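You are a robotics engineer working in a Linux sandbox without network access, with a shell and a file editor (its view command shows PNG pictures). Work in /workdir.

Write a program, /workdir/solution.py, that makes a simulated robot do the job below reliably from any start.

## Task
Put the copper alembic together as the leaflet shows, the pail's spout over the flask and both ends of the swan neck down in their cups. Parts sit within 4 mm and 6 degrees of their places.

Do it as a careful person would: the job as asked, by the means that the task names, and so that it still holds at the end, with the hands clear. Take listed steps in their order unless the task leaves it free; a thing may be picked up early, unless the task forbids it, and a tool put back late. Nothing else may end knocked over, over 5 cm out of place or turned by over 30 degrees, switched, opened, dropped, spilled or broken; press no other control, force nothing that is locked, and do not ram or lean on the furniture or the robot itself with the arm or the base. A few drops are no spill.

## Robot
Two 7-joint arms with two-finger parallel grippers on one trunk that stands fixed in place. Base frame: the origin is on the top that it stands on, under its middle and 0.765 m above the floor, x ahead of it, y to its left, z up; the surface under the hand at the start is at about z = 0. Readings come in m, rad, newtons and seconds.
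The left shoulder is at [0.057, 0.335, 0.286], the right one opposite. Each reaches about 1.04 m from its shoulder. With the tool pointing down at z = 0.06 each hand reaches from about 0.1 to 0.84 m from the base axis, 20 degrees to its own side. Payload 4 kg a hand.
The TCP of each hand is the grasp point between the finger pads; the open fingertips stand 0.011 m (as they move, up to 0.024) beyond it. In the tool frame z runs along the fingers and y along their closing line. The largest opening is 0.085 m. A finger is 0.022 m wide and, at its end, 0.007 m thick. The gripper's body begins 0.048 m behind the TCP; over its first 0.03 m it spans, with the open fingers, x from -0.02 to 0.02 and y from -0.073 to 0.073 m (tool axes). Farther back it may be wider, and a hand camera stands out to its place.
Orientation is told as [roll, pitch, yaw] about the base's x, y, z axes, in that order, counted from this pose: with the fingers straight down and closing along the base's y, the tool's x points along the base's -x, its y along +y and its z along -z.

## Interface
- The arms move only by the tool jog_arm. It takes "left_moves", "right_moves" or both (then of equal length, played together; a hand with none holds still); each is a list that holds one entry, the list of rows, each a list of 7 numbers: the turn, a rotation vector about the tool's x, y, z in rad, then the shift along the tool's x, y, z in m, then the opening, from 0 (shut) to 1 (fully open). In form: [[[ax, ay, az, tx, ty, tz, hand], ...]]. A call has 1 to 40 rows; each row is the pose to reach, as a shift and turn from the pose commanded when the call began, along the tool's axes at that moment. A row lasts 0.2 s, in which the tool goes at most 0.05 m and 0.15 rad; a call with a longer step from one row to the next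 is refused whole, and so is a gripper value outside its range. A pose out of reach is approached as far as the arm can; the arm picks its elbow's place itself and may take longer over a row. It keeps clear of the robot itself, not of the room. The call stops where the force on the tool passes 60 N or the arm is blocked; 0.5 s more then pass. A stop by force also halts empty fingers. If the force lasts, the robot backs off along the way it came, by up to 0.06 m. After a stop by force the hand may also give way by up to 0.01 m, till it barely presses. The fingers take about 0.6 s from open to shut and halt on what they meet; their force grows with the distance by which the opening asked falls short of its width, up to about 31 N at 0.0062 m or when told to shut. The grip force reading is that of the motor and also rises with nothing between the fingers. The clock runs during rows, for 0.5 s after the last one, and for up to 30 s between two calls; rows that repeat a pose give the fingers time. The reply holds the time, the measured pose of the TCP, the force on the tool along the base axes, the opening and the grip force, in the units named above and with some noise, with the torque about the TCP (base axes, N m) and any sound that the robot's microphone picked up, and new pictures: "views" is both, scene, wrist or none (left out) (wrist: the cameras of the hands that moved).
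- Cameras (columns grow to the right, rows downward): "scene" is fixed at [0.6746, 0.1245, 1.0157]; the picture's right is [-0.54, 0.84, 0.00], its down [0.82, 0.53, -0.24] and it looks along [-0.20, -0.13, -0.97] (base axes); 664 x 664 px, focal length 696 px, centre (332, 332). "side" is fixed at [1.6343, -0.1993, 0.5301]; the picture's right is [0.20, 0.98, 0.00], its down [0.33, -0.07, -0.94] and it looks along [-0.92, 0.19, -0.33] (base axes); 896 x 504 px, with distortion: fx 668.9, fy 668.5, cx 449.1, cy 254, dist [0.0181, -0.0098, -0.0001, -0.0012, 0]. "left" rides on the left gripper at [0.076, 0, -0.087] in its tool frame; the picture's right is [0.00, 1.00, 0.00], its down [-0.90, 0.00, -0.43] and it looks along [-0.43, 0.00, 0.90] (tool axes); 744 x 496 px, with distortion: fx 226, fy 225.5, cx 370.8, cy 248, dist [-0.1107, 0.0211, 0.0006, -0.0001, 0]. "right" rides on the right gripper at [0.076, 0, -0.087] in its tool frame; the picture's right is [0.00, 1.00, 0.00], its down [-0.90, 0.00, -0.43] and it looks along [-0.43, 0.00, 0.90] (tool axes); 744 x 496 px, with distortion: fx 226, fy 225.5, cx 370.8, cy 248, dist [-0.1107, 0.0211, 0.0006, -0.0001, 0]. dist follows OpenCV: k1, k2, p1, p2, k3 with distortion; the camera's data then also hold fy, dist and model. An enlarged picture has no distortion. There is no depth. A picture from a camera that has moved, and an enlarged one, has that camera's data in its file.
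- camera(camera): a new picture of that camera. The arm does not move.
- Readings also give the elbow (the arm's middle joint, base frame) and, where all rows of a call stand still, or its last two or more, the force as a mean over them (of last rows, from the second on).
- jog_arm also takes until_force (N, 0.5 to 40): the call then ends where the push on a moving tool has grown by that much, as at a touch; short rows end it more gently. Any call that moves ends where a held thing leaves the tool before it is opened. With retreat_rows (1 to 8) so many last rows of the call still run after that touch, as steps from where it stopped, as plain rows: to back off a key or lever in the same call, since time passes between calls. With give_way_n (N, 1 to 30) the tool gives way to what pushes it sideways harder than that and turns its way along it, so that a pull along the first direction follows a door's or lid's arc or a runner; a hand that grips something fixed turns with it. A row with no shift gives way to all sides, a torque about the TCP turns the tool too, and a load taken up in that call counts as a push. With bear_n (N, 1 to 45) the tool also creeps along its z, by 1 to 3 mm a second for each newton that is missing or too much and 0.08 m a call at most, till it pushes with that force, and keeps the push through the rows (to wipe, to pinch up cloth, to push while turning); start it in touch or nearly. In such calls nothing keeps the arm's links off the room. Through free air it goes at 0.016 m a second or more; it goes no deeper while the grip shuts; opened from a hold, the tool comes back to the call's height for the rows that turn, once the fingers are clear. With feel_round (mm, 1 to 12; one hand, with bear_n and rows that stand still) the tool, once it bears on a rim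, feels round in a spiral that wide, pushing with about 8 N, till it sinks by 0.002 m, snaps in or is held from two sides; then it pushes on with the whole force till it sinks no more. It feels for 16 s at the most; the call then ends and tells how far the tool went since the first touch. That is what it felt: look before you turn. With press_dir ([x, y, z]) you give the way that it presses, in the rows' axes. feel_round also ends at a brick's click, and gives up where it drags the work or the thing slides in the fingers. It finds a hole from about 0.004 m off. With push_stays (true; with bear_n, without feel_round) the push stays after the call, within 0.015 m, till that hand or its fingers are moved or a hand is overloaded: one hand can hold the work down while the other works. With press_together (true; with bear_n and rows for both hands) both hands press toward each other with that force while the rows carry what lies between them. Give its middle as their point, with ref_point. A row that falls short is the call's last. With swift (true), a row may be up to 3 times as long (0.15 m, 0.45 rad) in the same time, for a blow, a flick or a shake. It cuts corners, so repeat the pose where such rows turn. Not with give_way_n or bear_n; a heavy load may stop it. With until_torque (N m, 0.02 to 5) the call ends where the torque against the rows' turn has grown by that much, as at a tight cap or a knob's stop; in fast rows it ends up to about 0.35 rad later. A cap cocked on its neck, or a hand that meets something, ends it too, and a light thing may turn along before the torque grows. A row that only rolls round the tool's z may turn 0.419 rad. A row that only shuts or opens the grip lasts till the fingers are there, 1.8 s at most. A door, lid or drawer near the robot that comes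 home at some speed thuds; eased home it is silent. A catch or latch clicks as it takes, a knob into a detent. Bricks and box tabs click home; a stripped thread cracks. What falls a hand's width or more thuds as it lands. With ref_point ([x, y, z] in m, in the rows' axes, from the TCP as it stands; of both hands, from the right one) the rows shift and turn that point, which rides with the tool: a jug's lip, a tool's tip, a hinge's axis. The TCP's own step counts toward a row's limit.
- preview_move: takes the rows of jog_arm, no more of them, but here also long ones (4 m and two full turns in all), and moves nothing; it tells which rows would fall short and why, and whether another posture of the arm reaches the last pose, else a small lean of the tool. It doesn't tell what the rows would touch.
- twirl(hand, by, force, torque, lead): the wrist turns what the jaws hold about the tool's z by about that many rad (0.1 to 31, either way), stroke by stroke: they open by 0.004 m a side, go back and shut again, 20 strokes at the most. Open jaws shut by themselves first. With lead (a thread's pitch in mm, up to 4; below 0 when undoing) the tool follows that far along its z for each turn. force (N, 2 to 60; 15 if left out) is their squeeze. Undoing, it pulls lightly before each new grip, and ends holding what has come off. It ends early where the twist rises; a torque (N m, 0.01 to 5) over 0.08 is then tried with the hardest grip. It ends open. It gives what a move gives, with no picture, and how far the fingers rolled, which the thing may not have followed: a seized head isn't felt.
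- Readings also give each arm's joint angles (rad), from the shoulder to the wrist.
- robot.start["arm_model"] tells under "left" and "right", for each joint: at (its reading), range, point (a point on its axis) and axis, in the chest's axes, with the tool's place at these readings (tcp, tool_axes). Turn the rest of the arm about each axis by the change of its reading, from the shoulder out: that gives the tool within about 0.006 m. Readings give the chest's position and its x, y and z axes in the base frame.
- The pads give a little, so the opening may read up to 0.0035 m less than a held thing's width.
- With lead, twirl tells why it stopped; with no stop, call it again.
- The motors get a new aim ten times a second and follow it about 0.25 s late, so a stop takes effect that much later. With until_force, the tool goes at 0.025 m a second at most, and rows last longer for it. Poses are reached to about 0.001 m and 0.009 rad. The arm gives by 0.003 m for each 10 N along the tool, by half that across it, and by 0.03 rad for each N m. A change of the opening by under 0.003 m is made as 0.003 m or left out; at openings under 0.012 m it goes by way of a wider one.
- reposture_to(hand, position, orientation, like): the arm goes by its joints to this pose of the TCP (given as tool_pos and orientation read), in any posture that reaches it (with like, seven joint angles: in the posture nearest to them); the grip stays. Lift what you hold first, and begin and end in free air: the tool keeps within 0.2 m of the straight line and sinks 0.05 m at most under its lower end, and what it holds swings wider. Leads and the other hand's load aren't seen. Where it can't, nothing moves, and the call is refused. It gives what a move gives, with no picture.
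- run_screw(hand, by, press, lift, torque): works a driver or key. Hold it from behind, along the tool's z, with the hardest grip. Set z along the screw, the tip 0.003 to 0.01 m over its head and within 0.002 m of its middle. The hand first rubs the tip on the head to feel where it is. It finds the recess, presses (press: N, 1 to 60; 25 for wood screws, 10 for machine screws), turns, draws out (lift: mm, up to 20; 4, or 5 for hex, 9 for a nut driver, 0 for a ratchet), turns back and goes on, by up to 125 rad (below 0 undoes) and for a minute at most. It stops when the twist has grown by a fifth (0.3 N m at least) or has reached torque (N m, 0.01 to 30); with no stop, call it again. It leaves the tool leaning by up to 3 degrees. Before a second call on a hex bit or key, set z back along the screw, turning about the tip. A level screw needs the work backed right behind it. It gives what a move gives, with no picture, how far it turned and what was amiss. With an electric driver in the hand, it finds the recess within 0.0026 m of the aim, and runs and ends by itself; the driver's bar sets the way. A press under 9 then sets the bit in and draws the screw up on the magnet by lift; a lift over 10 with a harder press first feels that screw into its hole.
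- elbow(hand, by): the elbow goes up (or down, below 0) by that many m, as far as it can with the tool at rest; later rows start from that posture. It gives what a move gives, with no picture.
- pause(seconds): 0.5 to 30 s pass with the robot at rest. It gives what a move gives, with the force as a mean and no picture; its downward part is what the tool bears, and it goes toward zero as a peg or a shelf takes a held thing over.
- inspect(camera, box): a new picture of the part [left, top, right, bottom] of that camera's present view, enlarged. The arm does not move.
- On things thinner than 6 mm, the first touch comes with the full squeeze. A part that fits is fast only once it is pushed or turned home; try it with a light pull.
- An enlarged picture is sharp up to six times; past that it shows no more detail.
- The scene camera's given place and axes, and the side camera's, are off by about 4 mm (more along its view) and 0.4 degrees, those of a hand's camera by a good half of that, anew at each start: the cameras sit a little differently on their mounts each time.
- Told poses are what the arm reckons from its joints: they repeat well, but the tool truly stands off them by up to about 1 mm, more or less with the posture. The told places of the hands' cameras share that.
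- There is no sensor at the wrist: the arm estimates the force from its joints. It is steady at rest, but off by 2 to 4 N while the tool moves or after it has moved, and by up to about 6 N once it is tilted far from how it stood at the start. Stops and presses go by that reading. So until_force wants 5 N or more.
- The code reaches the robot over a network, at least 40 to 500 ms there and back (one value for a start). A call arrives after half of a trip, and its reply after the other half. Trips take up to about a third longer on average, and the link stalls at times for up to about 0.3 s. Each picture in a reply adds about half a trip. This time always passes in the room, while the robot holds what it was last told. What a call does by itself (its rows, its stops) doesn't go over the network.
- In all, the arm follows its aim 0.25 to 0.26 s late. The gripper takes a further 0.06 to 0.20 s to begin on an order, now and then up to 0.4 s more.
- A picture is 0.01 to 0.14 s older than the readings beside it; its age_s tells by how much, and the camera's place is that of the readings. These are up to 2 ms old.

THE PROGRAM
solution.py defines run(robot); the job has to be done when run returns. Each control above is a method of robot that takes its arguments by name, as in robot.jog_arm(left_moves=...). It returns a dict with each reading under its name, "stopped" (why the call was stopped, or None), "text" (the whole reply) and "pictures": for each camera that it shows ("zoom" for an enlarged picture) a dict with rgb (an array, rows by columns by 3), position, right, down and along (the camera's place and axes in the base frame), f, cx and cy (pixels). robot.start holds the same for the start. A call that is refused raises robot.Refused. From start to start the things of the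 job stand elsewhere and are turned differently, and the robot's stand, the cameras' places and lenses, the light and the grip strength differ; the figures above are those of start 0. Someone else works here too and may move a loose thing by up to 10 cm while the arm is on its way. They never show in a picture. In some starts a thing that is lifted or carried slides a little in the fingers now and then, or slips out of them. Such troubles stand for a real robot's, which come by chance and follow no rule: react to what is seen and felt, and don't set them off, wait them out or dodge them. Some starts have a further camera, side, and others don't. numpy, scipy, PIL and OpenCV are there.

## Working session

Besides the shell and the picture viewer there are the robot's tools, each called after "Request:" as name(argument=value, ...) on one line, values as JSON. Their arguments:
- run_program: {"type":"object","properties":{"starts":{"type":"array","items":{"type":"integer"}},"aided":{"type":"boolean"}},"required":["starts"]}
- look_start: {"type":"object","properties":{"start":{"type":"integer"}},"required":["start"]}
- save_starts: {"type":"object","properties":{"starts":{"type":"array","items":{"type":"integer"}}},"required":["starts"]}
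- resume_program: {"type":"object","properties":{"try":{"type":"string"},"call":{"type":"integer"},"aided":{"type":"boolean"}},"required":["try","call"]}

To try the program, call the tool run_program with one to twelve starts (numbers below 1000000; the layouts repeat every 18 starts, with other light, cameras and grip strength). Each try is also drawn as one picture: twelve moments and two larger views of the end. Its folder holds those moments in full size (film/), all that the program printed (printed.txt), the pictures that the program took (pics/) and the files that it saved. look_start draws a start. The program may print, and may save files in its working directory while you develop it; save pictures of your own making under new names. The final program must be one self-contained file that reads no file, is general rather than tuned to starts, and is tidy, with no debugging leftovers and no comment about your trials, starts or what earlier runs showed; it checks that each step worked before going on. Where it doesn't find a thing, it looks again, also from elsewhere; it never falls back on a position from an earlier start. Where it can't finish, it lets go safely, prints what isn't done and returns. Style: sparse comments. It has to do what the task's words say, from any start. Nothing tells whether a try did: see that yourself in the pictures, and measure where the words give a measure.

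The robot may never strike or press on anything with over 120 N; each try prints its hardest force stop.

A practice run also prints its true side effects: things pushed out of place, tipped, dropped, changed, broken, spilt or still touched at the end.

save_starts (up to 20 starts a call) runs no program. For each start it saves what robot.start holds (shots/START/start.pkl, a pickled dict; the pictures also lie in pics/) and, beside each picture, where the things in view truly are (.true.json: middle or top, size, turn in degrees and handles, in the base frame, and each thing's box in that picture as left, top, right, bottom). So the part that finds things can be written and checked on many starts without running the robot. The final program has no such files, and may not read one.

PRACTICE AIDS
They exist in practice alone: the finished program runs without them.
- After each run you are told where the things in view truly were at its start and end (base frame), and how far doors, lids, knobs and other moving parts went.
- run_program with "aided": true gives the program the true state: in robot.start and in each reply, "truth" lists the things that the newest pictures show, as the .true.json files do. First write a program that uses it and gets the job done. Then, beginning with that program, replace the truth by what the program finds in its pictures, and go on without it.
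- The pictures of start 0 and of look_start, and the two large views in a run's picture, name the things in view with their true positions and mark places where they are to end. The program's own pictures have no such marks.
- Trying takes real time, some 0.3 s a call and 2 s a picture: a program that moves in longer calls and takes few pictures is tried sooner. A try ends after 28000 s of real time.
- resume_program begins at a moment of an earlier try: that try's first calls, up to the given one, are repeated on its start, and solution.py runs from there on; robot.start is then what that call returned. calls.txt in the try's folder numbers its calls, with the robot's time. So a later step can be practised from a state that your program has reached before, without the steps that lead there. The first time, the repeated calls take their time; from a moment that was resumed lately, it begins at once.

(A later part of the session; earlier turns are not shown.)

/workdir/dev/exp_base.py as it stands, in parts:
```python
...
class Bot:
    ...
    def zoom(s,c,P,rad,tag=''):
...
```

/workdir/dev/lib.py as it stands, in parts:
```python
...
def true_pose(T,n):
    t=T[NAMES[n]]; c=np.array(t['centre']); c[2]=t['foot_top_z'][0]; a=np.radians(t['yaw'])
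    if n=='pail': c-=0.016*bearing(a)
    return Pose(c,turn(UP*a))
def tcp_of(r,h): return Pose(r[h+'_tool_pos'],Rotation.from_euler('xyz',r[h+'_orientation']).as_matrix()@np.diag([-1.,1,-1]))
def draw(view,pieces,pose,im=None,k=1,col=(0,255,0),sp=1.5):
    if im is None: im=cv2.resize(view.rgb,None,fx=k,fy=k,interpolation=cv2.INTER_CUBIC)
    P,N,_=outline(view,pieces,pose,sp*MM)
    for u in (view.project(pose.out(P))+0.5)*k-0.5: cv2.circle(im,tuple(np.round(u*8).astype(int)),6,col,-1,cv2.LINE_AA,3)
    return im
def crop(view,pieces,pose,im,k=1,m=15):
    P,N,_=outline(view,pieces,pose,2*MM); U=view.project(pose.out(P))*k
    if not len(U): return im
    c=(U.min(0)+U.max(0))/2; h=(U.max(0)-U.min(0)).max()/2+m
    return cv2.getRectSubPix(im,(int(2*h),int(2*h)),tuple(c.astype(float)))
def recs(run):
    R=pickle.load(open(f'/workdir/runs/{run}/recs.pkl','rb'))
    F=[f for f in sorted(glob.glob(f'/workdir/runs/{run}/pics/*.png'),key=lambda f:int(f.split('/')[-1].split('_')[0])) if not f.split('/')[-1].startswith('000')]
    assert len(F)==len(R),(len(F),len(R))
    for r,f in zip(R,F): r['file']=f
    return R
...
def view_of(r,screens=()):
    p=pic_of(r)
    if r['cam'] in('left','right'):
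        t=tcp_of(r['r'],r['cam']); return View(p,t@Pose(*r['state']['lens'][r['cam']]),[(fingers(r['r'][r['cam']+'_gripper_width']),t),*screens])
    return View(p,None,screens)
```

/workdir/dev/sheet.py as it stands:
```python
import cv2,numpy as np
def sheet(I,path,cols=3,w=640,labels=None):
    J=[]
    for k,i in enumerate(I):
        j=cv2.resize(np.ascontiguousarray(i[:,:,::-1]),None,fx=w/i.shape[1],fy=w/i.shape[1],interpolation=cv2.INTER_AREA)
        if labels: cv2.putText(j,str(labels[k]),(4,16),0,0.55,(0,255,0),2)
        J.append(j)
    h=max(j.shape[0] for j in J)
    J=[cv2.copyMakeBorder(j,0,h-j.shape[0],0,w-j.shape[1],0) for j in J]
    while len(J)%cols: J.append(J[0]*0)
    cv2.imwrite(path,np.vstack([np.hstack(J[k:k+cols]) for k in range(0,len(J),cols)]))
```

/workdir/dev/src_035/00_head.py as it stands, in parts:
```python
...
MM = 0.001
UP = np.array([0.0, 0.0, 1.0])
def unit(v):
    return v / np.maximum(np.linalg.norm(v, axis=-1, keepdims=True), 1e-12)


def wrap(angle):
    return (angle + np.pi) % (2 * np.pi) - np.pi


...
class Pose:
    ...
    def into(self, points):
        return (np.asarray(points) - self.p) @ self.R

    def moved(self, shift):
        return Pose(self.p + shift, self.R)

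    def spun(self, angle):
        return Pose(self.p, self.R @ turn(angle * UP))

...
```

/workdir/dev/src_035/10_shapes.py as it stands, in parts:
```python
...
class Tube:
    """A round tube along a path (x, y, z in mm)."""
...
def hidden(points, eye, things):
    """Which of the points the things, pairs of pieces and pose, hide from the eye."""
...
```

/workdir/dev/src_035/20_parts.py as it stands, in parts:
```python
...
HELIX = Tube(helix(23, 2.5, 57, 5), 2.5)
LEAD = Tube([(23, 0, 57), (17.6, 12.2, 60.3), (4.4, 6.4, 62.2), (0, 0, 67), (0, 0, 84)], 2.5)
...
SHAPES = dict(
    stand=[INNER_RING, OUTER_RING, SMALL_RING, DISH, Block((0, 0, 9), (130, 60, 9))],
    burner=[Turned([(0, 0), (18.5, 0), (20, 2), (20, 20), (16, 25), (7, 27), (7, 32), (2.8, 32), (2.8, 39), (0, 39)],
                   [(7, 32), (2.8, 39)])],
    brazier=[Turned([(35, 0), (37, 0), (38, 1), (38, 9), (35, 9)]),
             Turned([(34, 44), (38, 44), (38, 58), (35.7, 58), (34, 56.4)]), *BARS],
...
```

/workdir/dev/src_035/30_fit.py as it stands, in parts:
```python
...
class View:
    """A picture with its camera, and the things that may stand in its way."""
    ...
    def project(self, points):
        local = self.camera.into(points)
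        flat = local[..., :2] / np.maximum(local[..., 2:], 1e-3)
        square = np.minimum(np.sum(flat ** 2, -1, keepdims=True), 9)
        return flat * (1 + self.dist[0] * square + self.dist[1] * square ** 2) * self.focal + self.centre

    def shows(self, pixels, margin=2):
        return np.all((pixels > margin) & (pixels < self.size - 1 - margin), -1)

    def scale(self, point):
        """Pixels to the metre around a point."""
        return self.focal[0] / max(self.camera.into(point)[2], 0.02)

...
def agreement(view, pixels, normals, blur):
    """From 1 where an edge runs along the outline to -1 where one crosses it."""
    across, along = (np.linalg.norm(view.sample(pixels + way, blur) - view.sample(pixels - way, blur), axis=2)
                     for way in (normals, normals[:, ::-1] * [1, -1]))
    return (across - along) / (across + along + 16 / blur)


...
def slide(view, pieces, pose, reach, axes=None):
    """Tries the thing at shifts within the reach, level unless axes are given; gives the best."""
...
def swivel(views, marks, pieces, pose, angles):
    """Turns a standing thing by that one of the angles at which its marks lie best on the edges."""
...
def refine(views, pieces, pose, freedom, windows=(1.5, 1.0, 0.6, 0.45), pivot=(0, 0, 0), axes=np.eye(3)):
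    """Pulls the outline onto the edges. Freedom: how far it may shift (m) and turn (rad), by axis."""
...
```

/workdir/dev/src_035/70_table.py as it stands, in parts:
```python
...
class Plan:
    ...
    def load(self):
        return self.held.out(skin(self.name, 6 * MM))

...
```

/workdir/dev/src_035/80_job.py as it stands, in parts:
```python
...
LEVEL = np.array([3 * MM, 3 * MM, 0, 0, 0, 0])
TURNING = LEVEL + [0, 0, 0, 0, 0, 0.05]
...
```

View /workdir/view/a.png

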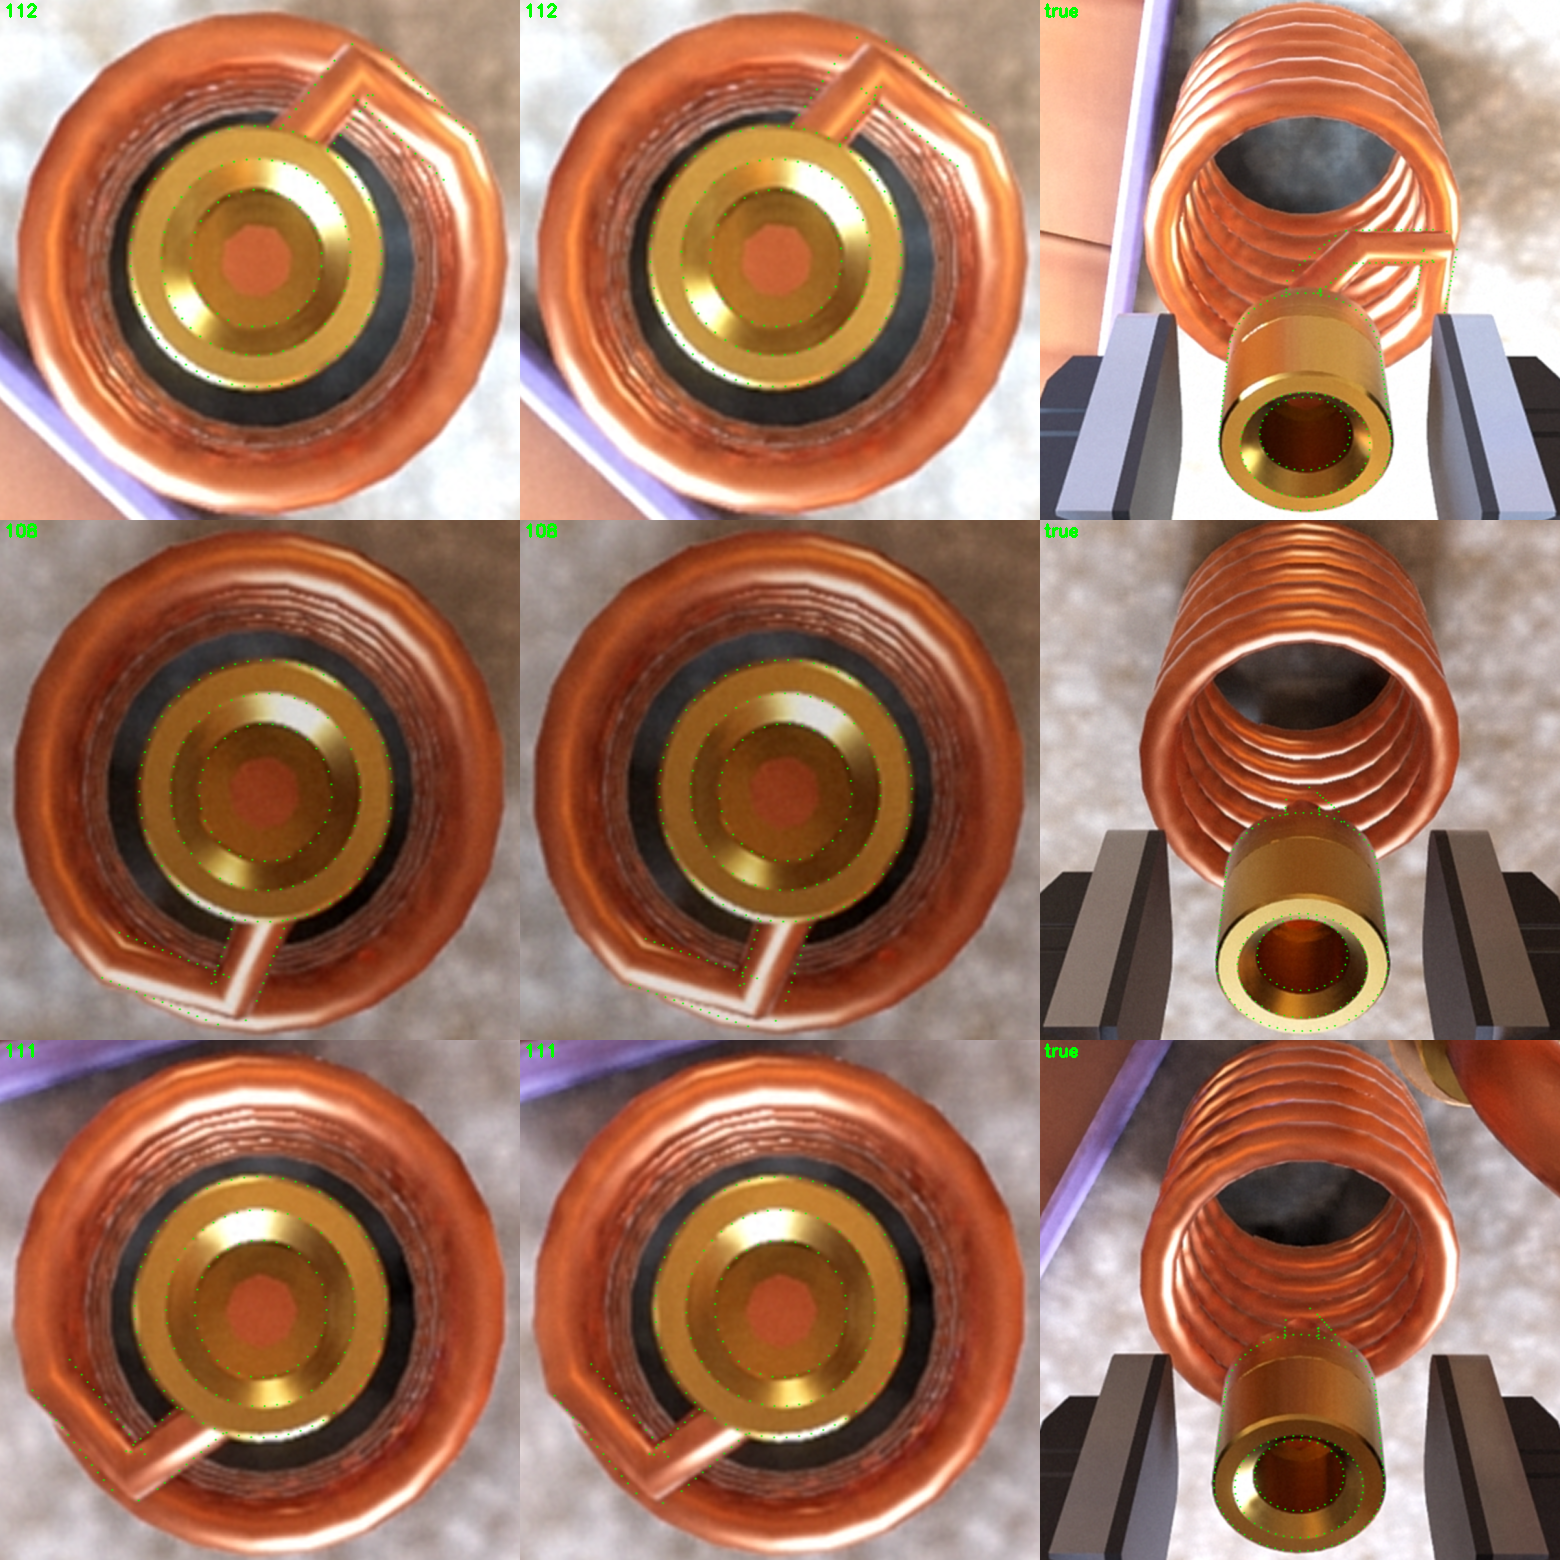

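```bash
cd /workdir/dev; cat > c2.py <<'E'
from lib import *
def jview(f):
    p=json.load(open(f[:-4]+'.json')); p['rgb']=cv2.imread(f)[:,:,::-1].copy(); return View(p)
out=[];lab=[]
for run,c,yaw,end in (('035_start112',(0.494,-0.005),137,153),('035_start108',(0.429,0.001),134,140),('035_start111',(0.409,-0.007),135,137)):
    F=sorted(glob.glob(f'/workdir/runs/{run}/pics/*.png'))
    for f in (F[-8],F[-5],F[-3],F[-1]):
        view=jview(f); name='coil'
        pose=Pose((*c,0.095)).spun(np.radians(yaw)); pieces=SHAPES[name][:1]
        view.screens=[(SHAPES['pail'],pose.moved(-3*MM*UP))]
        fit = refine([view], pieces, slide(view, pieces, pose, 6 * MM), LEVEL)
        p = swivel([view], [LEAD], SHAPES[name], fit.pose, np.radians(np.arange(-30, 30, 1)))
        print(run,f[-12:-9],'%.0f'%(np.degrees(p.yaw)-yaw),'end',end-yaw)
        out.append(crop(view,SHAPES[name],p,draw(view,pieces+[LEAD],fit.pose,k=3,sp=1),k=3)); lab.append(run[-3:]+' '+f[-12:-9])
sheet(out,'/workdir/view/a.png',4,400,lab)
E
OMP_NUM_THREADS=1 python c2.py; python - <<'E'
import pickle,glob,numpy as np
for d in sorted(glob.glob('/workdir/dev/data/03[23]_*')):
    R=pickle.load(open(d+'/recs.pkl','rb')); s=R[-1]['truth']['alembic stand']['yaw']
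    print(d[-11:],[(r['tag'][:1]+r['tag'].split()[-1][:1],round(r['truth']['cooling coil']['yaw']-s)) for r in R[-11:]])
E
grep -n "def withdraw" -A22 ../src/40_arm.py; grep -n "def grip" -A14 ../src/40_arm.py
```

```text
035_start112 343 12 end 16
035_start112 352 13 end 16
035_start112 356 -13 end 16
035_start112 363 -18 end 16
035_start108 316 -26 end 6
035_start108 325 5 end 6
035_start108 329 -8 end 6
035_start108 336 -27 end 6
035_start111 319 -30 end 2
035_start111 328 3 end 2
035_start111 332 -2 end 2
035_start111 339 -11 end 2
032_start82 [('sn', 2), ('ss', 2), ('ss', 2), ('ss', 2), ('ss', 2), ('ss', 2), ('ss', 2), ('ss', 2), ('ss', 2), ('ss', 2), ('ss', 2)]
032_start83 [('sn', 1), ('sn', 1), ('sn', 1), ('tn', 1), ('tn', 1), ('pn', 1), ('pn', 1), ('pn', 1), ('pn', 1), ('sn', 1), ('tn', 1)]
032_start84 [('ss', 3), ('ss', 3), ('ss', 3), ('ss', 3), ('ss', 3), ('sn', 3), ('sn', 3), ('sn', 3), ('sn', 3), ('sn', 3), ('sn', 3)]
032_start85 [('ss', -1), ('ss', -1), ('ss', -1), ('ss', -1), ('ss', -1), ('ss', -1), ('ss', -1), ('sf', -1), ('sf', -1), ('sf', -1), ('tf', -1)]
033_start86 [('tc', -208), ('pc', 2), ('pc', 2), ('sc', 2), ('tn', 2), ('tn', 2), ('pn', 2), ('pn', 2), ('pn', 2), ('pn', 2), ('sn', 2)]
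033_start87 [('tc', -173), ('pc', 2), ('pc', 1), ('sc', 1), ('tn', 1), ('tn', 1), ('pn', 1), ('pn', 1), ('pn', 1), ('pn', 1), ('sn', 1)]
033_start88 [('tc', -271), ('pc', 3), ('pc', 3), ('sc', 6), ('tn', 6), ('tn', 6), ('pn', 6), ('pn', 6), ('pn', 6), ('pn', 6), ('sn', 6)]
033_start89 [('tc', -183), ('pc', 13), ('pc', 14), ('sc', 13), ('tn', 13), ('tn', 13), ('pn', 13), ('pn', 13), ('pn', 13), ('pn', 13), ('sn', 13)]
033_start90 [('tc', -23), ('pc', 2), ('pc', 2), ('sc', 1), ('tn', 1), ('tn', 1), ('pn', 1), ('pn', 1), ('pn', 1), ('pn', 1), ('sn', 1)]
033_start91 [('tc', -224), ('pc', 7), ('pc', 7), ('sc', 7), ('tn', 7), ('tn', 7), ('pn', 7), ('pn', 7), ('pn', 7), ('pn', 7), ('sn', 7)]
033_start92 [('tc', -171), ('pc', 2), ('pc', 2), ('sc', 2), ('tn', 2), ('tn', 2), ('pn', 2), ('pn', 2), ('pn', 2), ('pn', 2), ('sn', 2)]
033_start93 [('tc', -90), ('pc', 1), ('pc', 1), ('sc', 0), ('tn', 0), ('tn', 0), ('pn', 0), ('pn', 0), ('pn', 0), ('pn', 0), ('sn', 0)]
033_start94 [('tc', -196), ('pc', 2), ('pc', 2), ('sc', 2), ('tn', 2), ('tn', 2), ('pn', 2), ('pn', 2), ('pn', 2), ('pn', 2), ('sn', 2)]
033_start95 [('tc', -284), ('pc', 2), ('pc', 2), ('sc', 2), ('tn', 2), ('tn', 2), ('pn', 2), ('pn', 2), ('pn', 2), ('pn', 2), ('sn', 2)]
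165:    def withdraw(self, shift):
166-        """Eases the fingers off what they hold, draws back and opens."""
167-        if self.opening == 0:
168-            self.grip(self.width + 7 * MM)
169-        self.go(self.aim.moved(shift))
170-        self.grip(OPEN)
171-
172-    def straighten(self, step=0.5):
173-        """Brings the elbow back up, where the plans expect it, in steps so small that the tool hardly strays.
174-        This also clears what error the relative moves have gathered."""
175-        posture, goal = self.posture(self.aim), self.aim
176-        if posture is None:
177-            return
178-        drift = np.abs(posture[0] - self.joints).max()
179-        for left in range(int(drift / step) + (drift > 0.35 or apart(self.pose, goal)[0] > 1.6 * MM), 0, -1):
180-            joints = self.joints + (posture[0] - self.joints) / left
181-            try:
182-                self.read(self.robot.reposture_to(
183-                    hand=self.side, position=goal.p.tolist(), like=joints.tolist(),
184-                    orientation=Rotation.from_matrix(goal.R @ TOLD_ZERO).as_euler("xyz").tolist()))
185-            except self.robot.Refused:
186-                return
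187-
161:    def grip(self, opening):
162-        self.opening = min(opening, OPEN)
163-        self.jog([self.aim] * 3)
164-
165-    def withdraw(self, shift):
166-        """Eases the fingers off what they hold, draws back and opens."""
167-        if self.opening == 0:
168-            self.grip(self.width + 7 * MM)
169-        self.go(self.aim.moved(shift))
170-        self.grip(OPEN)
171-
172-    def straighten(self, step=0.5):
173-        """Brings the elbow back up, where the plans expect it, in steps so small that the tool hardly strays.
174-        This also clears what error the relative moves have gathered."""
175-        posture, goal = self.posture(self.aim), self.aim
```

View /workdir/view/a.png

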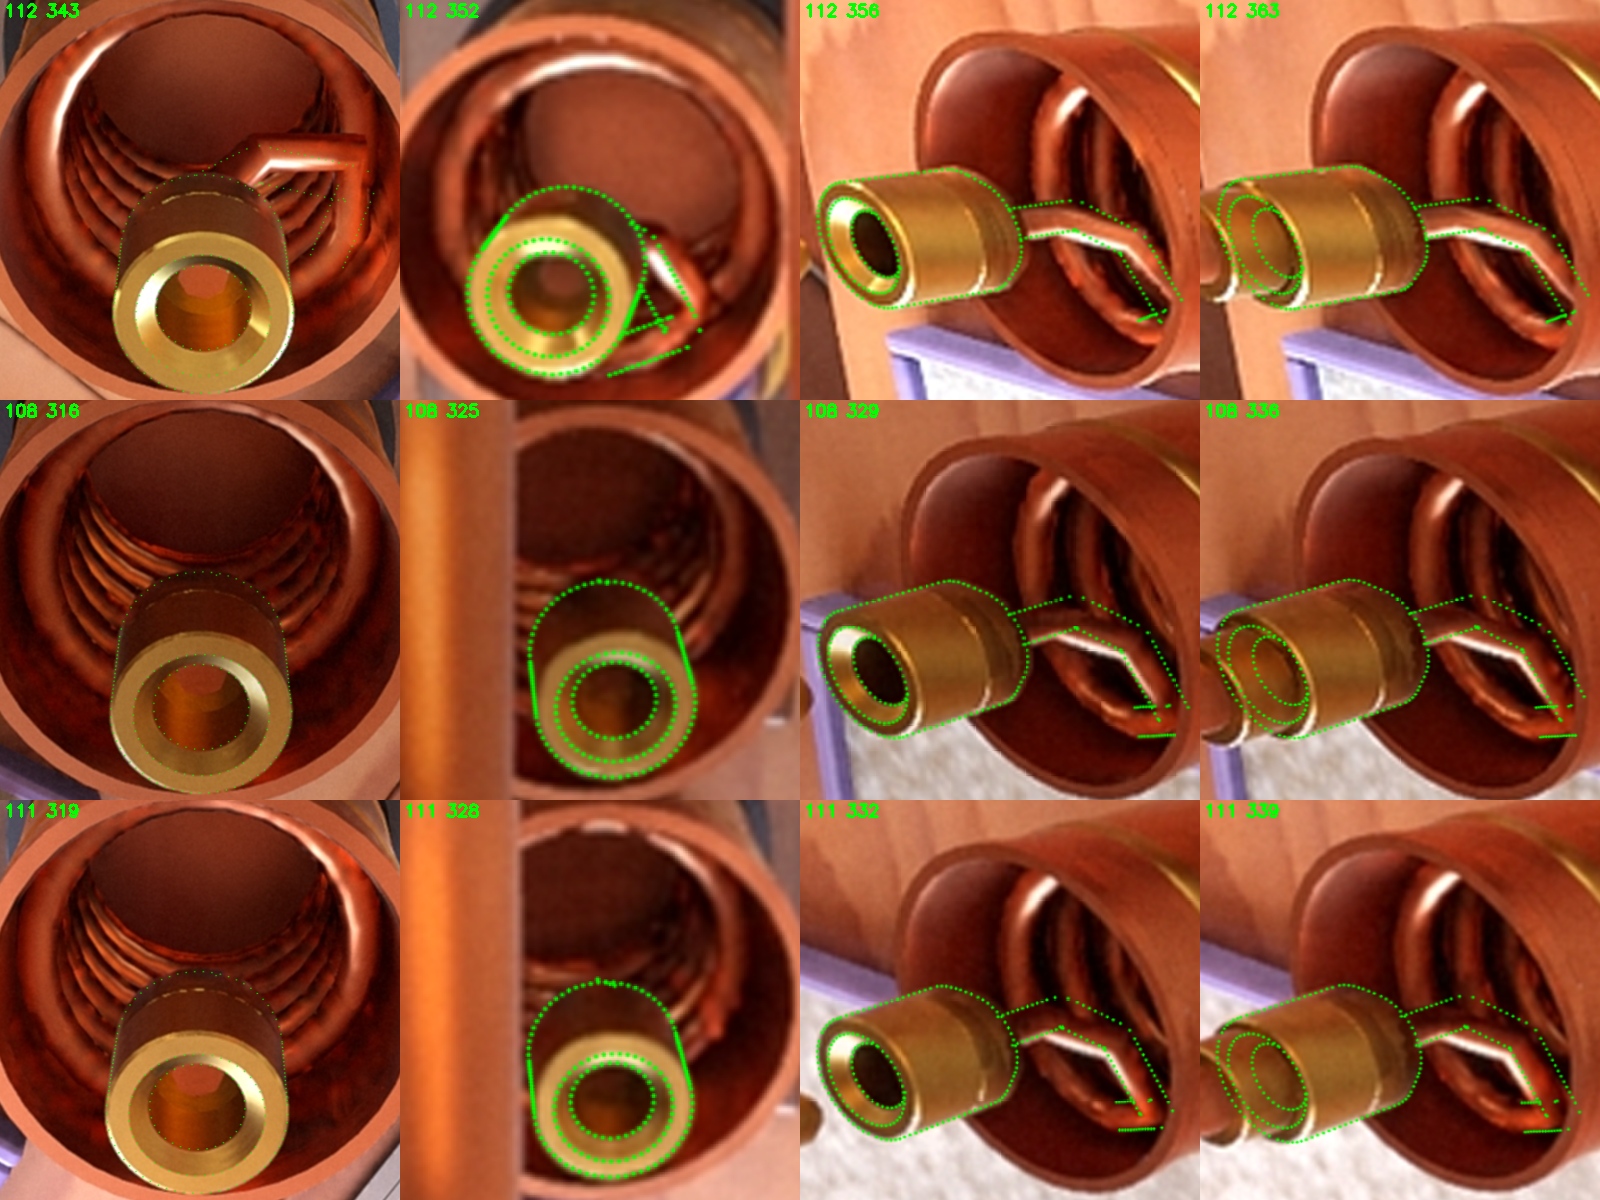

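```bash
cd /workdir/dev; python - <<'E'
from lib import *
import os
rows=[]
for d in sorted(glob.glob('/workdir/runs/0*')):
    if not os.path.exists(d+'/recs.pkl'): continue
    try: R=pickle.load(open(d+'/recs.pkl','rb'))
    except Exception: continue
    for a,b in zip(R,R[1:]):
        if a['tag']=='take coil' and b['tag']=='put coil' and a['cam']==b['cam']:
            g=[]
            for r in (a,b):
                t=tcp_of(r['r'],r['cam']); T=r['truth']['cooling coil']
                y=t.R[:,1]; g.append(np.degrees(wrap(np.arctan2(y[1],y[0])-np.radians(T['yaw']))))
            if a['truth']['cooling coil']['tilt']<3:
                rows.append((g[0]%180,g[0],g[1]-g[0],np.degrees(np.arcsin(t.R[2,0])),b['r'][b['cam']+'_gripper_width']*1e3,b['truth']['cooling coil']['tilt'],d[-11:]))
for r in sorted(rows): print('%6.1f %7.1f turn %5.1f tilt %4.0f w %.1f lean %s %s'%r)
E
sed -n 1,75p ../src/70_table.py
```

```text
   5.1     5.1 turn  -0.4 tilt    0 w 19.9 lean 0 033_start87
   5.1     5.1 turn  -0.0 tilt   -0 w 19.9 lean 0 028_start69
   5.2     5.2 turn  -0.2 tilt    0 w 20.0 lean 0 019_start51
   6.6     6.6 turn   0.8 tilt    0 w 19.4 lean 0 033_start89
  11.4    11.4 turn   0.2 tilt    0 w 19.7 lean 0 033_start86
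  11.9    11.9 turn   0.6 tilt   -0 w 19.6 lean 0 028_start68
  15.3    15.3 turn  -0.1 tilt    0 w 19.6 lean 1 029_start74
  15.4    15.4 turn  -1.3 tilt  -10 w 19.5 lean 2 016_start38
  23.1    23.1 turn  -0.0 tilt  -10 w 20.0 lean 0 033_start92
  23.4    23.4 turn  -5.1 tilt   -0 w 20.2 lean 1 033_start91
  25.5    25.5 turn  -0.4 tilt   -0 w 19.9 lean 0 016_start37
  27.3    27.3 turn  -0.7 tilt   -0 w 19.8 lean 0 031_start73
  28.3    28.3 turn   0.3 tilt    0 w 19.9 lean 0 033_start94
  29.4    29.4 turn  -0.0 tilt    0 w 19.6 lean 0 016_start40
  30.2    30.2 turn   1.0 tilt   -0 w 20.0 lean 0 /013_start4
  34.1    34.1 turn  -0.6 tilt    0 w 20.1 lean 0 032_start84
  35.4    35.4 turn  -0.6 tilt   -0 w 19.9 lean 0 018_start48
  37.7    37.7 turn  -0.1 tilt   -0 w 19.9 lean 0 032_start82
  40.0    40.0 turn  15.2 tilt   -0 w 19.6 lean 0 031_start70
  46.5    46.5 turn   0.2 tilt   -0 w 20.1 lean 0 020_start55
  47.0    47.0 turn   7.5 tilt    0 w 19.7 lean 0 020_start58
  58.9    58.9 turn   0.2 tilt   -0 w 19.5 lean 0 019_start52
  59.2    59.2 turn  -0.7 tilt    0 w 19.6 lean 1 031_start72
  62.9    62.9 turn  -0.3 tilt    0 w 19.9 lean 0 033_start88
  74.3    74.3 turn  -0.4 tilt   -0 w 20.0 lean 0 018_start41
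  74.4    74.4 turn  -0.7 tilt   -0 w 19.9 lean 0 033_start95
  90.9    90.9 turn  -0.1 tilt    0 w 20.0 lean 1 018_start45
 106.1   106.1 turn   0.6 tilt   -0 w 19.9 lean 1 018_start43
 106.5   106.5 turn   0.5 tilt    1 w 20.0 lean 0 /015_start9
 109.5   109.5 turn  -0.3 tilt    0 w 20.0 lean 0 015_start13
 109.9   109.9 turn  -0.9 tilt   -0 w 20.0 lean 0 032_start85
 110.0   110.0 turn  -0.1 tilt   -0 w 20.0 lean 0 013_start13
 110.1   110.1 turn  -0.6 tilt    0 w 20.0 lean 0 016_start13
 110.5   110.5 turn  -0.3 tilt    0 w 19.9 lean 0 028_start67
 113.7   113.7 turn  -0.7 tilt    0 w 19.9 lean 0 033_start90
 114.2   114.2 turn  -0.1 tilt    0 w 20.0 lean 0 016_start36
 114.6   114.6 turn   4.6 tilt    0 w 19.7 lean 1 019_start49
 117.6   117.6 turn  -0.6 tilt   40 w 19.9 lean 0 028_start67
 120.1   120.1 turn  -0.3 tilt    0 w 19.6 lean 0 033_start93
 120.2   120.2 turn  -0.3 tilt    0 w 19.7 lean 0 016_start39
 137.5   137.5 turn  -0.3 tilt   -0 w 20.0 lean 0 032_start83
 137.7   137.7 turn   0.3 tilt    0 w 20.0 lean 0 018_start42
 138.0   138.0 turn  -0.6 tilt    1 w 20.0 lean 0 018_start47
 138.1   138.1 turn  -4.1 tilt    0 w 20.1 lean 0 027_start65
 138.1   138.1 turn  -0.1 tilt    1 w 20.0 lean 0 015_start11
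 138.5   138.5 turn  -0.3 tilt    0 w 20.0 lean 0 031_start75
 147.2   147.2 turn   0.3 tilt   -0 w 19.9 lean 0 031_start80
 155.5   155.5 turn   0.5 tilt   30 w 20.0 lean 1 019_start50
 161.6   161.6 turn   0.2 tilt   30 w 19.9 lean 0 028_start69
 161.6   161.6 turn  -0.2 tilt   30 w 19.9 lean 0 028_start68
 162.9   162.9 turn   0.6 tilt   30 w 19.9 lean 1 020_start59


# ---------------------------------------------------------------- what is on the table, and how to handle it

FURNITURE = "stand", "tray", "second_tray", "leaflet"
TILTS = np.radians([0, 10, 20, 30, 40, 50, -10, -20, -30])
HEADINGS = np.radians(range(0, 360, 15))


@dataclass
class Plan:
    name: str
    arm: Arm
    width: float          # of the part between the pads
    held: Pose            # the part in the tool's frame
    away: Pose            # where the tool is clear of the part, in that frame
    stance: Pose = None   # how the part is turned at its new place
    spot: Pose = None     # that place, unless it is the seat

    @property
    def load(self):
        return self.held.out(skin(self.name, 6 * MM))

    @property
    def pinch(self):
        """The point of the part between the pads."""
        return self.held.into((fingertip(self.width) - 7 * MM) * UP)

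    @property
    def result(self):
        """How the part comes to rest on its spot."""
        place = self.spot @ self.stance
        return Pose(self.spot.p, leaning(place.R, 0)) if place.lean < rocking(self.name) + 0.1 else place

    def tool(self, pose, above=0.0):
        """Where the TCP is with the part at that pose, or so high over it."""
        return (pose @ self.held.inv()).moved(above * UP)


def standing_grasps(name, pose):
    """Ways to take a part at its grip: the pose of the TCP, the shift that leads away from it, and the width."""
    part = PARTS[name]
    rise = max(height_of(name) - (part.grip - 40) * MM, 0.06) * pose.R[:, 2]
    for heading in (0, np.pi) if name == "neck" else HEADINGS - pose.yaw:
        for tilt in TILTS:
            tips = max(part.grip - 7, part.floor + 7 * abs(np.sin(tilt)) + 4 * (1 - np.cos(tilt)))
            R = attitude(heading, tilt)
            tcp = (tips + 6 * np.cos(tilt)) * MM * UP - R[:, 2] * (fingertip(part.width * MM) - 6 * MM)
            yield pose @ Pose(tcp, R), rise, part.width * MM


def pinches(name, pose):
    """Where the pads can close on a fallen part, and along which line: across it, or from end to end."""
    for hold in PARTS[name].holds:
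        axis = pose.R @ turn([0, np.radians(hold.slant), 0]) @ UP
        for closing in (turn(roll * axis) @ unit(np.cross(UP, axis)) for roll in np.radians(range(-90, 90, 18))):
            if abs(closing[2]) < 0.65:
                yield pose.out([hold.aside * MM, 0, hold.height * MM]), closing, hold.width * MM
    if height_of(name) < OPEN - 9 * MM:
        axis, points = pose.R[:, 2], skin(name, 3 * MM)
        rim = min(points[np.abs(points[:, 2] - end) < MM, 1].max() for end in (0, height_of(name)))
        yield pose.out(middle_of(name)) + (rim - 3 * MM) * unit(UP - axis[2] * axis), axis, height_of(name)


def fallen_grasps(name, pose, room):
    """The same for a part that lies; the fingertips keep just off the ground, here and wherever it is laid down."""
    points = pose.out(skin(name, 3 * MM))
    for middle, closing, width in pinches(name, pose):
        upward = unit(UP - closing[2] * closing)
        hand = fingers(width + 2 * MM)
        corners = np.array([(x, y * (width / 2 + gap), fingertip(width))
                            for x in (0.011, -0.011) for y in (1, -1) for gap in (3 * MM, 13 * MM)])
        for y in (closing, -closing):
            for tilt in np.radians(range(-45, 70, 5)):
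                z = -turn(tilt * y) @ upward
```

```bash
cd /workdir/dev; grep -n "class Tube" -A48 ../src/10_shapes.py; cat > c3.py <<'E'
from lib import *
import os
from scipy.optimize import minimize
data=[]
for d in sorted(glob.glob('/workdir/runs/0*')):
    if not os.path.exists(d+'/recs.pkl') or not glob.glob(d+'/pics/*zoom.png'): continue
    try: R=recs(d.split('/')[-1])
    except AssertionError: continue
    for r in R:
        if r['tag'] not in('examine coil','take coil','sits coil','sits neck') or 'cooling coil' not in r['truth']: continue
        T=r['truth']['cooling coil']
        if T['tilt']>1: continue
        pose=true_pose(r['truth'],'coil')
        scr=[(SHAPES[n],true_pose(r['truth'],n)) for n in ('pail','neck')] if r['tag'].startswith('sits') else []
        v=view_of(r,scr)
        pieces=SHAPES['coil'][:2]
        if not v.shows(v.project(pose.p+0.06*UP),20): continue
        f=refine([v],pieces,slide(v,pieces,pose,2*MM),[1.5*MM]*3+[0]*3)
        if f.evidence<0.7: continue
        data.append((r['tag'],r['file'],v.camera.p,v.camera.R,r['pic'],f.pose.p,f.pose.R,[(n,) for n in ()],r))
pickle.dump([(a[0],a[5],a[6],a[8]) for a in data],open('coil_views.pkl','wb'))
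from collections import Counter; print(Counter(a[0] for a in data))
E
OMP_NUM_THREADS=1 python c3.py
```

```text
71:class Tube:
72-    """A round tube along a path (x, y, z in mm)."""
73-
74-    def __init__(self, path, radius):
75-        path = np.array(path, float) * MM
76-        run = np.r_[0, np.cumsum(np.linalg.norm(np.diff(path, axis=0), axis=1))]
77-        stations = np.arange(0, run[-1], MM)
78-        self.core = np.stack([np.interp(stations, run, path[:, k]) for k in range(3)], 1)
79-        self.tangent = unit(np.gradient(self.core, axis=0))
80-        self.radius = radius * MM
81-
82-    def edges(self, eye, spacing):
83-        every = max(1, int(round(spacing / MM)))
84-        core, tangent = self.core[::every], self.tangent[::every]
85-        across = np.cross(tangent, unit(eye - core))
86-        keep = np.linalg.norm(across, axis=1) > 0.25
87-        core, tangent, across = core[keep], tangent[keep], unit(across[keep]) * self.radius
88-        return np.vstack([core + across, core - across]), np.vstack([tangent, tangent])
89-
90-    def hides(self, points, eye):
91-        way, core = unit(eye - points), self.core[::2]
92-        along = way @ core.T - np.sum(way * points, 1)[:, None]
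93-        apart = np.sum(points ** 2, 1)[:, None] + np.sum(core ** 2, 1) - 2 * points @ core.T
94-        return ((apart - along ** 2 < (0.85 * self.radius) ** 2) & (along > self.radius)).any(1)
95-
96-    def skin(self, spacing):
97-        ball = unit(np.indices((3, 3, 3)).reshape(3, -1).T - 1.0) * self.radius
98-        return (self.core[::max(1, int(spacing / MM)), None] + ball).reshape(-1, 3)
99-
100-
101-class Block:
102-    """A box, given by its middle and half sizes in mm."""
103-
104-    def __init__(self, middle, half, turned=(0, 0, 0)):
105-        self.pose = Pose(np.array(middle) * MM, turn(turned))
106-        self.half = np.array(half) * MM
107-
108-    def edges(self, eye, spacing):
109-        eye = self.pose.into(eye)
110-        points, tangents = [np.zeros((0, 3))], [np.zeros((0, 3))]
111-        for a, b, c in ((0, 1, 2), (1, 2, 0), (2, 0, 1)):
112-            line = np.arange(spacing / 2 - self.half[a], self.half[a], spacing)
113-            for sb, sc in ((1, 1), (1, -1), (-1, 1), (-1, -1)):
114-                if (sb * eye[b] > self.half[b]) != (sc * eye[c] > self.half[c]):
115-                    edge = np.zeros((len(line), 3))
116-                    edge[:, a], edge[:, b], edge[:, c] = line, sb * self.half[b], sc * self.half[c]
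117-                    points.append(edge)
118-                    tangents.append(np.tile(np.eye(3)[a], (len(line), 1)))
119-        return self.pose.out(np.vstack(points)), np.vstack(tangents) @ self.pose.R.T
Counter({'take coil': 76, 'sits coil': 65, 'examine coil': 26, 'sits neck': 23})
```

```bash
cd /workdir/dev; cat > c4.py <<'E'
from lib import *
from scipy.optimize import minimize
D=pickle.load(open('coil_views.pkl','rb'))
V=[]
for tag,p,R,r in D:
    scr=[(SHAPES[n],true_pose(r['truth'],n)) for n in ('pail','neck')] if tag.startswith('sits') else []
    V.append((tag,view_of(r,scr),Pose(p,R)))
path0=np.array([(23, 0, 57), (17.6, 12.2, 60.3), (4.4, 6.4, 62.2), (0, 0, 72), (0, 0, 84)])
ts=np.linspace(0.15,0.85,8)
def pts(path,rad,eye):
    path=path*MM; a,b=path[:-1],path[1:]
    core=(a[:,None]+ts[None,:,None]*(b-a)[:,None]).reshape(-1,3); tan=np.repeat(unit(b-a),len(ts),0)
    ac=unit(np.cross(tan,unit(eye-core)))*rad*MM
    return np.vstack([core+ac,core-ac]),np.vstack([tan,tan])
vis=[]
for tag,v,pose in V:
    P,T=pts(path0,2.5,pose.into(v.camera.p))
    vis.append(~hidden(pose.out(P),v.camera.p,[(SHAPES['coil'][:1],pose)]+v.screens))
def unpack(x):
    path=path0.copy(); path[:3]+=x[:9].reshape(3,3); path[3,2]+=x[9]; return path,2.5+x[10]/3
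def cost(x,blur):
    path,rad=unpack(x); s=0
    for (tag,v,pose),k in zip(V,vis):
        if k.sum()<4: continue
        P,T=pts(path,rad,pose.into(v.camera.p)); P,T=P[k],T[k]
        u=v.project(pose.out(P)); al=v.project(pose.out(P+T*0.1*MM))-u
        s+=agreement(v,u[None],unit(al[:,::-1]*[1,-1]),max(0.7,blur*MM*v.scale(pose.p+0.06*UP))).sum()
    return -s/len(V)+0.002*np.sum(x**2)
x=np.zeros(11); print(cost(x,0.2))
for blur,steps in ((0.5,(1.5,0.7)),(0.2,(0.5,0.25,0.12))):
    best=cost(x,blur)
    for st in steps:
        for rep in range(3):
            for i in range(10):
                for sg in (1,-1):
                    y=x.copy(); y[i]+=sg*st; c=cost(y,blur)
                    if c<best: best,x=c,y
    print(blur,best,*unpack(x))
T=Tube(*unpack(x)); out=[]
for tag in ('examine coil','take coil','sits coil','sits neck'):
    S=sorted([i for i in range(len(V)) if V[i][0]==tag],key=lambda i:-vis[i].sum())[:16:4]
    for i in S:
        _,v,pose=V[i]; out.append(crop(v,[T],pose,draw(v,[SHAPES['coil'][0],T],pose,k=4,sp=1),k=4,m=40))
sheet(out,'/workdir/view/a.png',4,360)
E
OMP_NUM_THREADS=1 python c4.py
```

```text
-9.157237142715688
0.5 -11.856414221873292 [[23.   0.  58.5]
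 [17.6 10.7 60.3]
 [ 5.9  7.9 63. ]
 [ 0.   0.  69. ]
 [ 0.   0.  84. ]] 2.5
0.2 -11.091677757041248 [[23.5  -0.88 57.12]
 [17.1  10.95 60.55]
 [ 5.9   7.65 62.38]
 [ 0.    0.   69.25]
 [ 0.    0.   84.  ]] 2.5
```

View /workdir/view/a.png

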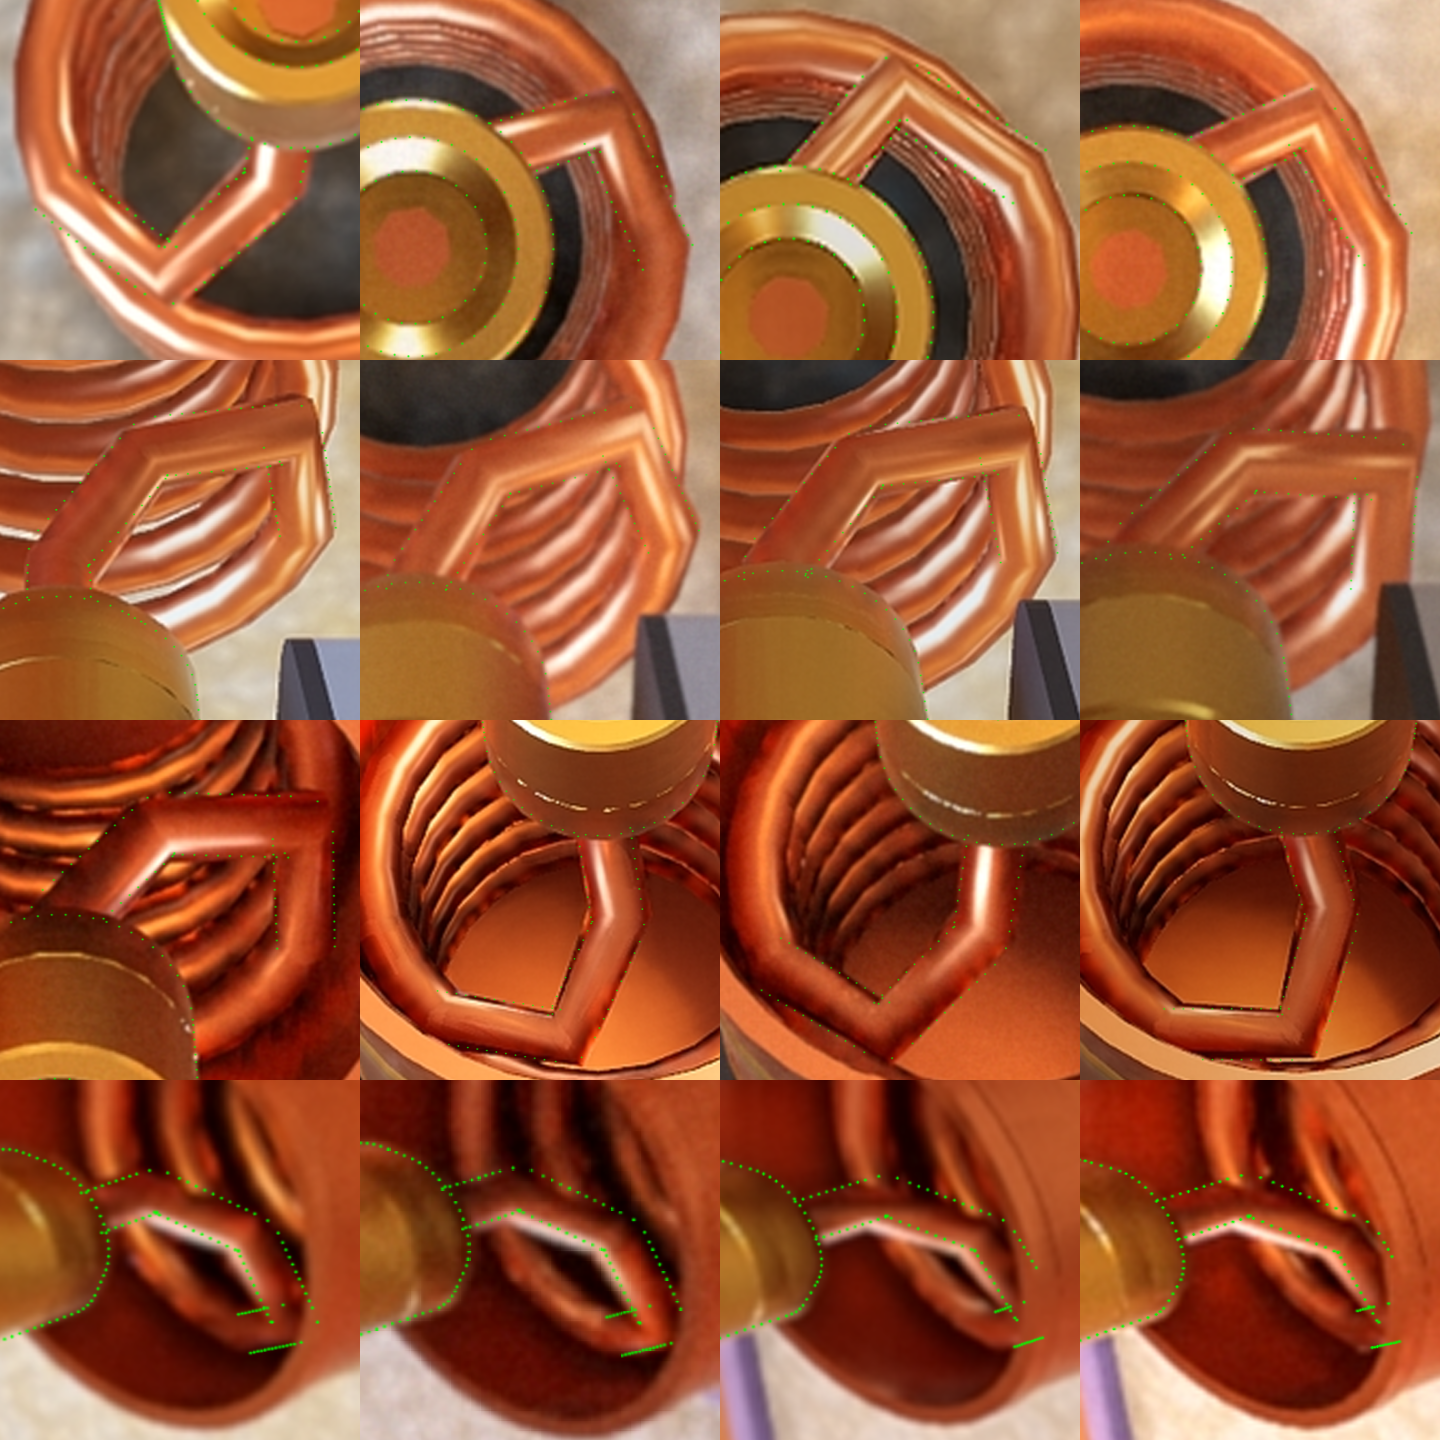

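```bash
cd /workdir/dev; cat > c5.py <<'E'
from lib import *
D=pickle.load(open('coil_views.pkl','rb'))
M=dict(old=LEAD,fit=Tube([(23, 0, 57), (17.1, 11, 60.5), (5.9, 7.7, 62.5), (0, 0, 70), (0, 0, 84)],2.5),
       b=Tube([(23, 0, 57), (17.3, 11.3, 60.3), (5.9, 7.7, 62.7), (0, 0, 71), (0, 0, 84)],2.5))
res={}
for tag,p,R,r in D:
    if tag not in('examine coil','sits coil'): continue
    scr=[(SHAPES['pail'],true_pose(r['truth'],'pail'))] if tag.startswith('sits') else []
    v=view_of(r,scr); true=Pose(p,R); cupp=SHAPES['coil'][:1]
    eye=unit(true.into(v.camera.p)-0.06*UP); slant=np.degrees(np.arccos(eye[2])); az=np.degrees(np.arctan2(eye[1],eye[0]))
    if tag=='sits coil' and abs(az-30)>75: continue
    start=Pose(true_pose(r['truth'],'coil').p).spun(0.3)
    f=refine([v],cupp,slide(v,cupp,start,10*MM),LEVEL)
    for k,T in M.items():
        pose=swivel([v],[T],cupp+[HELIX,T],f.pose,np.radians(np.arange(0,360,2)))
        q=refine([v],cupp+[T],pose,TURNING).pose
        res.setdefault((tag,k),[]).append(np.degrees(wrap(q.yaw-true.yaw)))
    res.setdefault((tag,'az'),[]).append(az); res.setdefault((tag,'slant'),[]).append(slant)
for k,e in sorted(res.items()): print(k,'med %.1f sd %.1f'%(np.median(e),np.std(e)),np.round(e).astype(int))
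E
OMP_NUM_THREADS=1 python c5.py
```

```text
('examine coil', 'az') med 26.1 sd 111.3 [ -11   20  177   66 -140   59  171   89  -20 -158   32   74  132   58  110  -18 -139 -167  -76  166   99 -144 -167  -88   14  128]
('examine coil', 'b') med -0.1 sd 2.2 [ 0  1 -2  5  0 -4 -1 -1 -1 -1  1  0 -2  0  2  1 -2  1 -2 -8  1  0  0  1 -2  1]
('examine coil', 'fit') med 0.3 sd 2.6 [ 1  0 -2  0  1  5  0  1  0  0  1  1 -2  1  2  2 -9  1 -2 -7  0  0  0  1 -1  1]
('examine coil', 'old') med -1.1 sd 1.4 [-1 -1 -4 -2  0 -4 -2  0 -1 -2 -1 -1 -2 -2  1  2 -2  0 -4  0 -1 -1 -1 -2 -1  0]
('examine coil', 'slant') med 0.4 sd 2.9 [ 0 11  0 11  0  0  0  0  0  0  0  0  0  0  0  0  1  0  0  0  0  1  0  0  1  0]
('sits coil', 'az') med 40.7 sd 22.7 [ 42  36 103  23  97  26  30  63  63  63  27  27  26  26  21  21  21  21  29  58  29  28  45  33  33  32  38  38  41  42  42  43  40  41  41  41  41  46  44 101  94  95]
('sits coil', 'b') med -0.9 sd 1.4 [-1 -1  0 -1 -5  0 -1 -1 -1  0  0 -1  0  0  0 -1  0 -1 -1 -1 -1 -1 -1 -2 -2 -2 -1 -1 -1 -1 -1 -1 -1 -1 -1 -1 -1  0  0 -1  0 -8]
('sits coil', 'fit') med -0.3 sd 1.3 [ 0  0 -7  1  1  1 -1  0  0  0  1  1  1  1  0  0  0  0 -1  0 -1 -1 -1 -1 -1 -1  0 -1  0 -1 -1  0  0  0  0  0  0  0  0 -1  1  1]
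('sits coil', 'old') med -1.8 sd 1.4 [ -2  -2  -1   0  -1  -1  -1  -1  -1  -1  -1  -1  -1  -1  -1  -1  -1  -1  -2   0  -2  -2  -2  -3  -3  -3  -2  -3  -2  -2  -2  -2  -2  -2  -2  -2  -2  -1  -1  -3  -1 -10]
('sits coil', 'slant') med 21.2 sd 2.8 [21  3 21 21 22 21 21 21 21 21 22 22 22 22 21 21 21 21 21 21 21 21 21 21 21 21 21 21 21 21 22 20 21 21 21 21 21 21 21 20 20 21]
```

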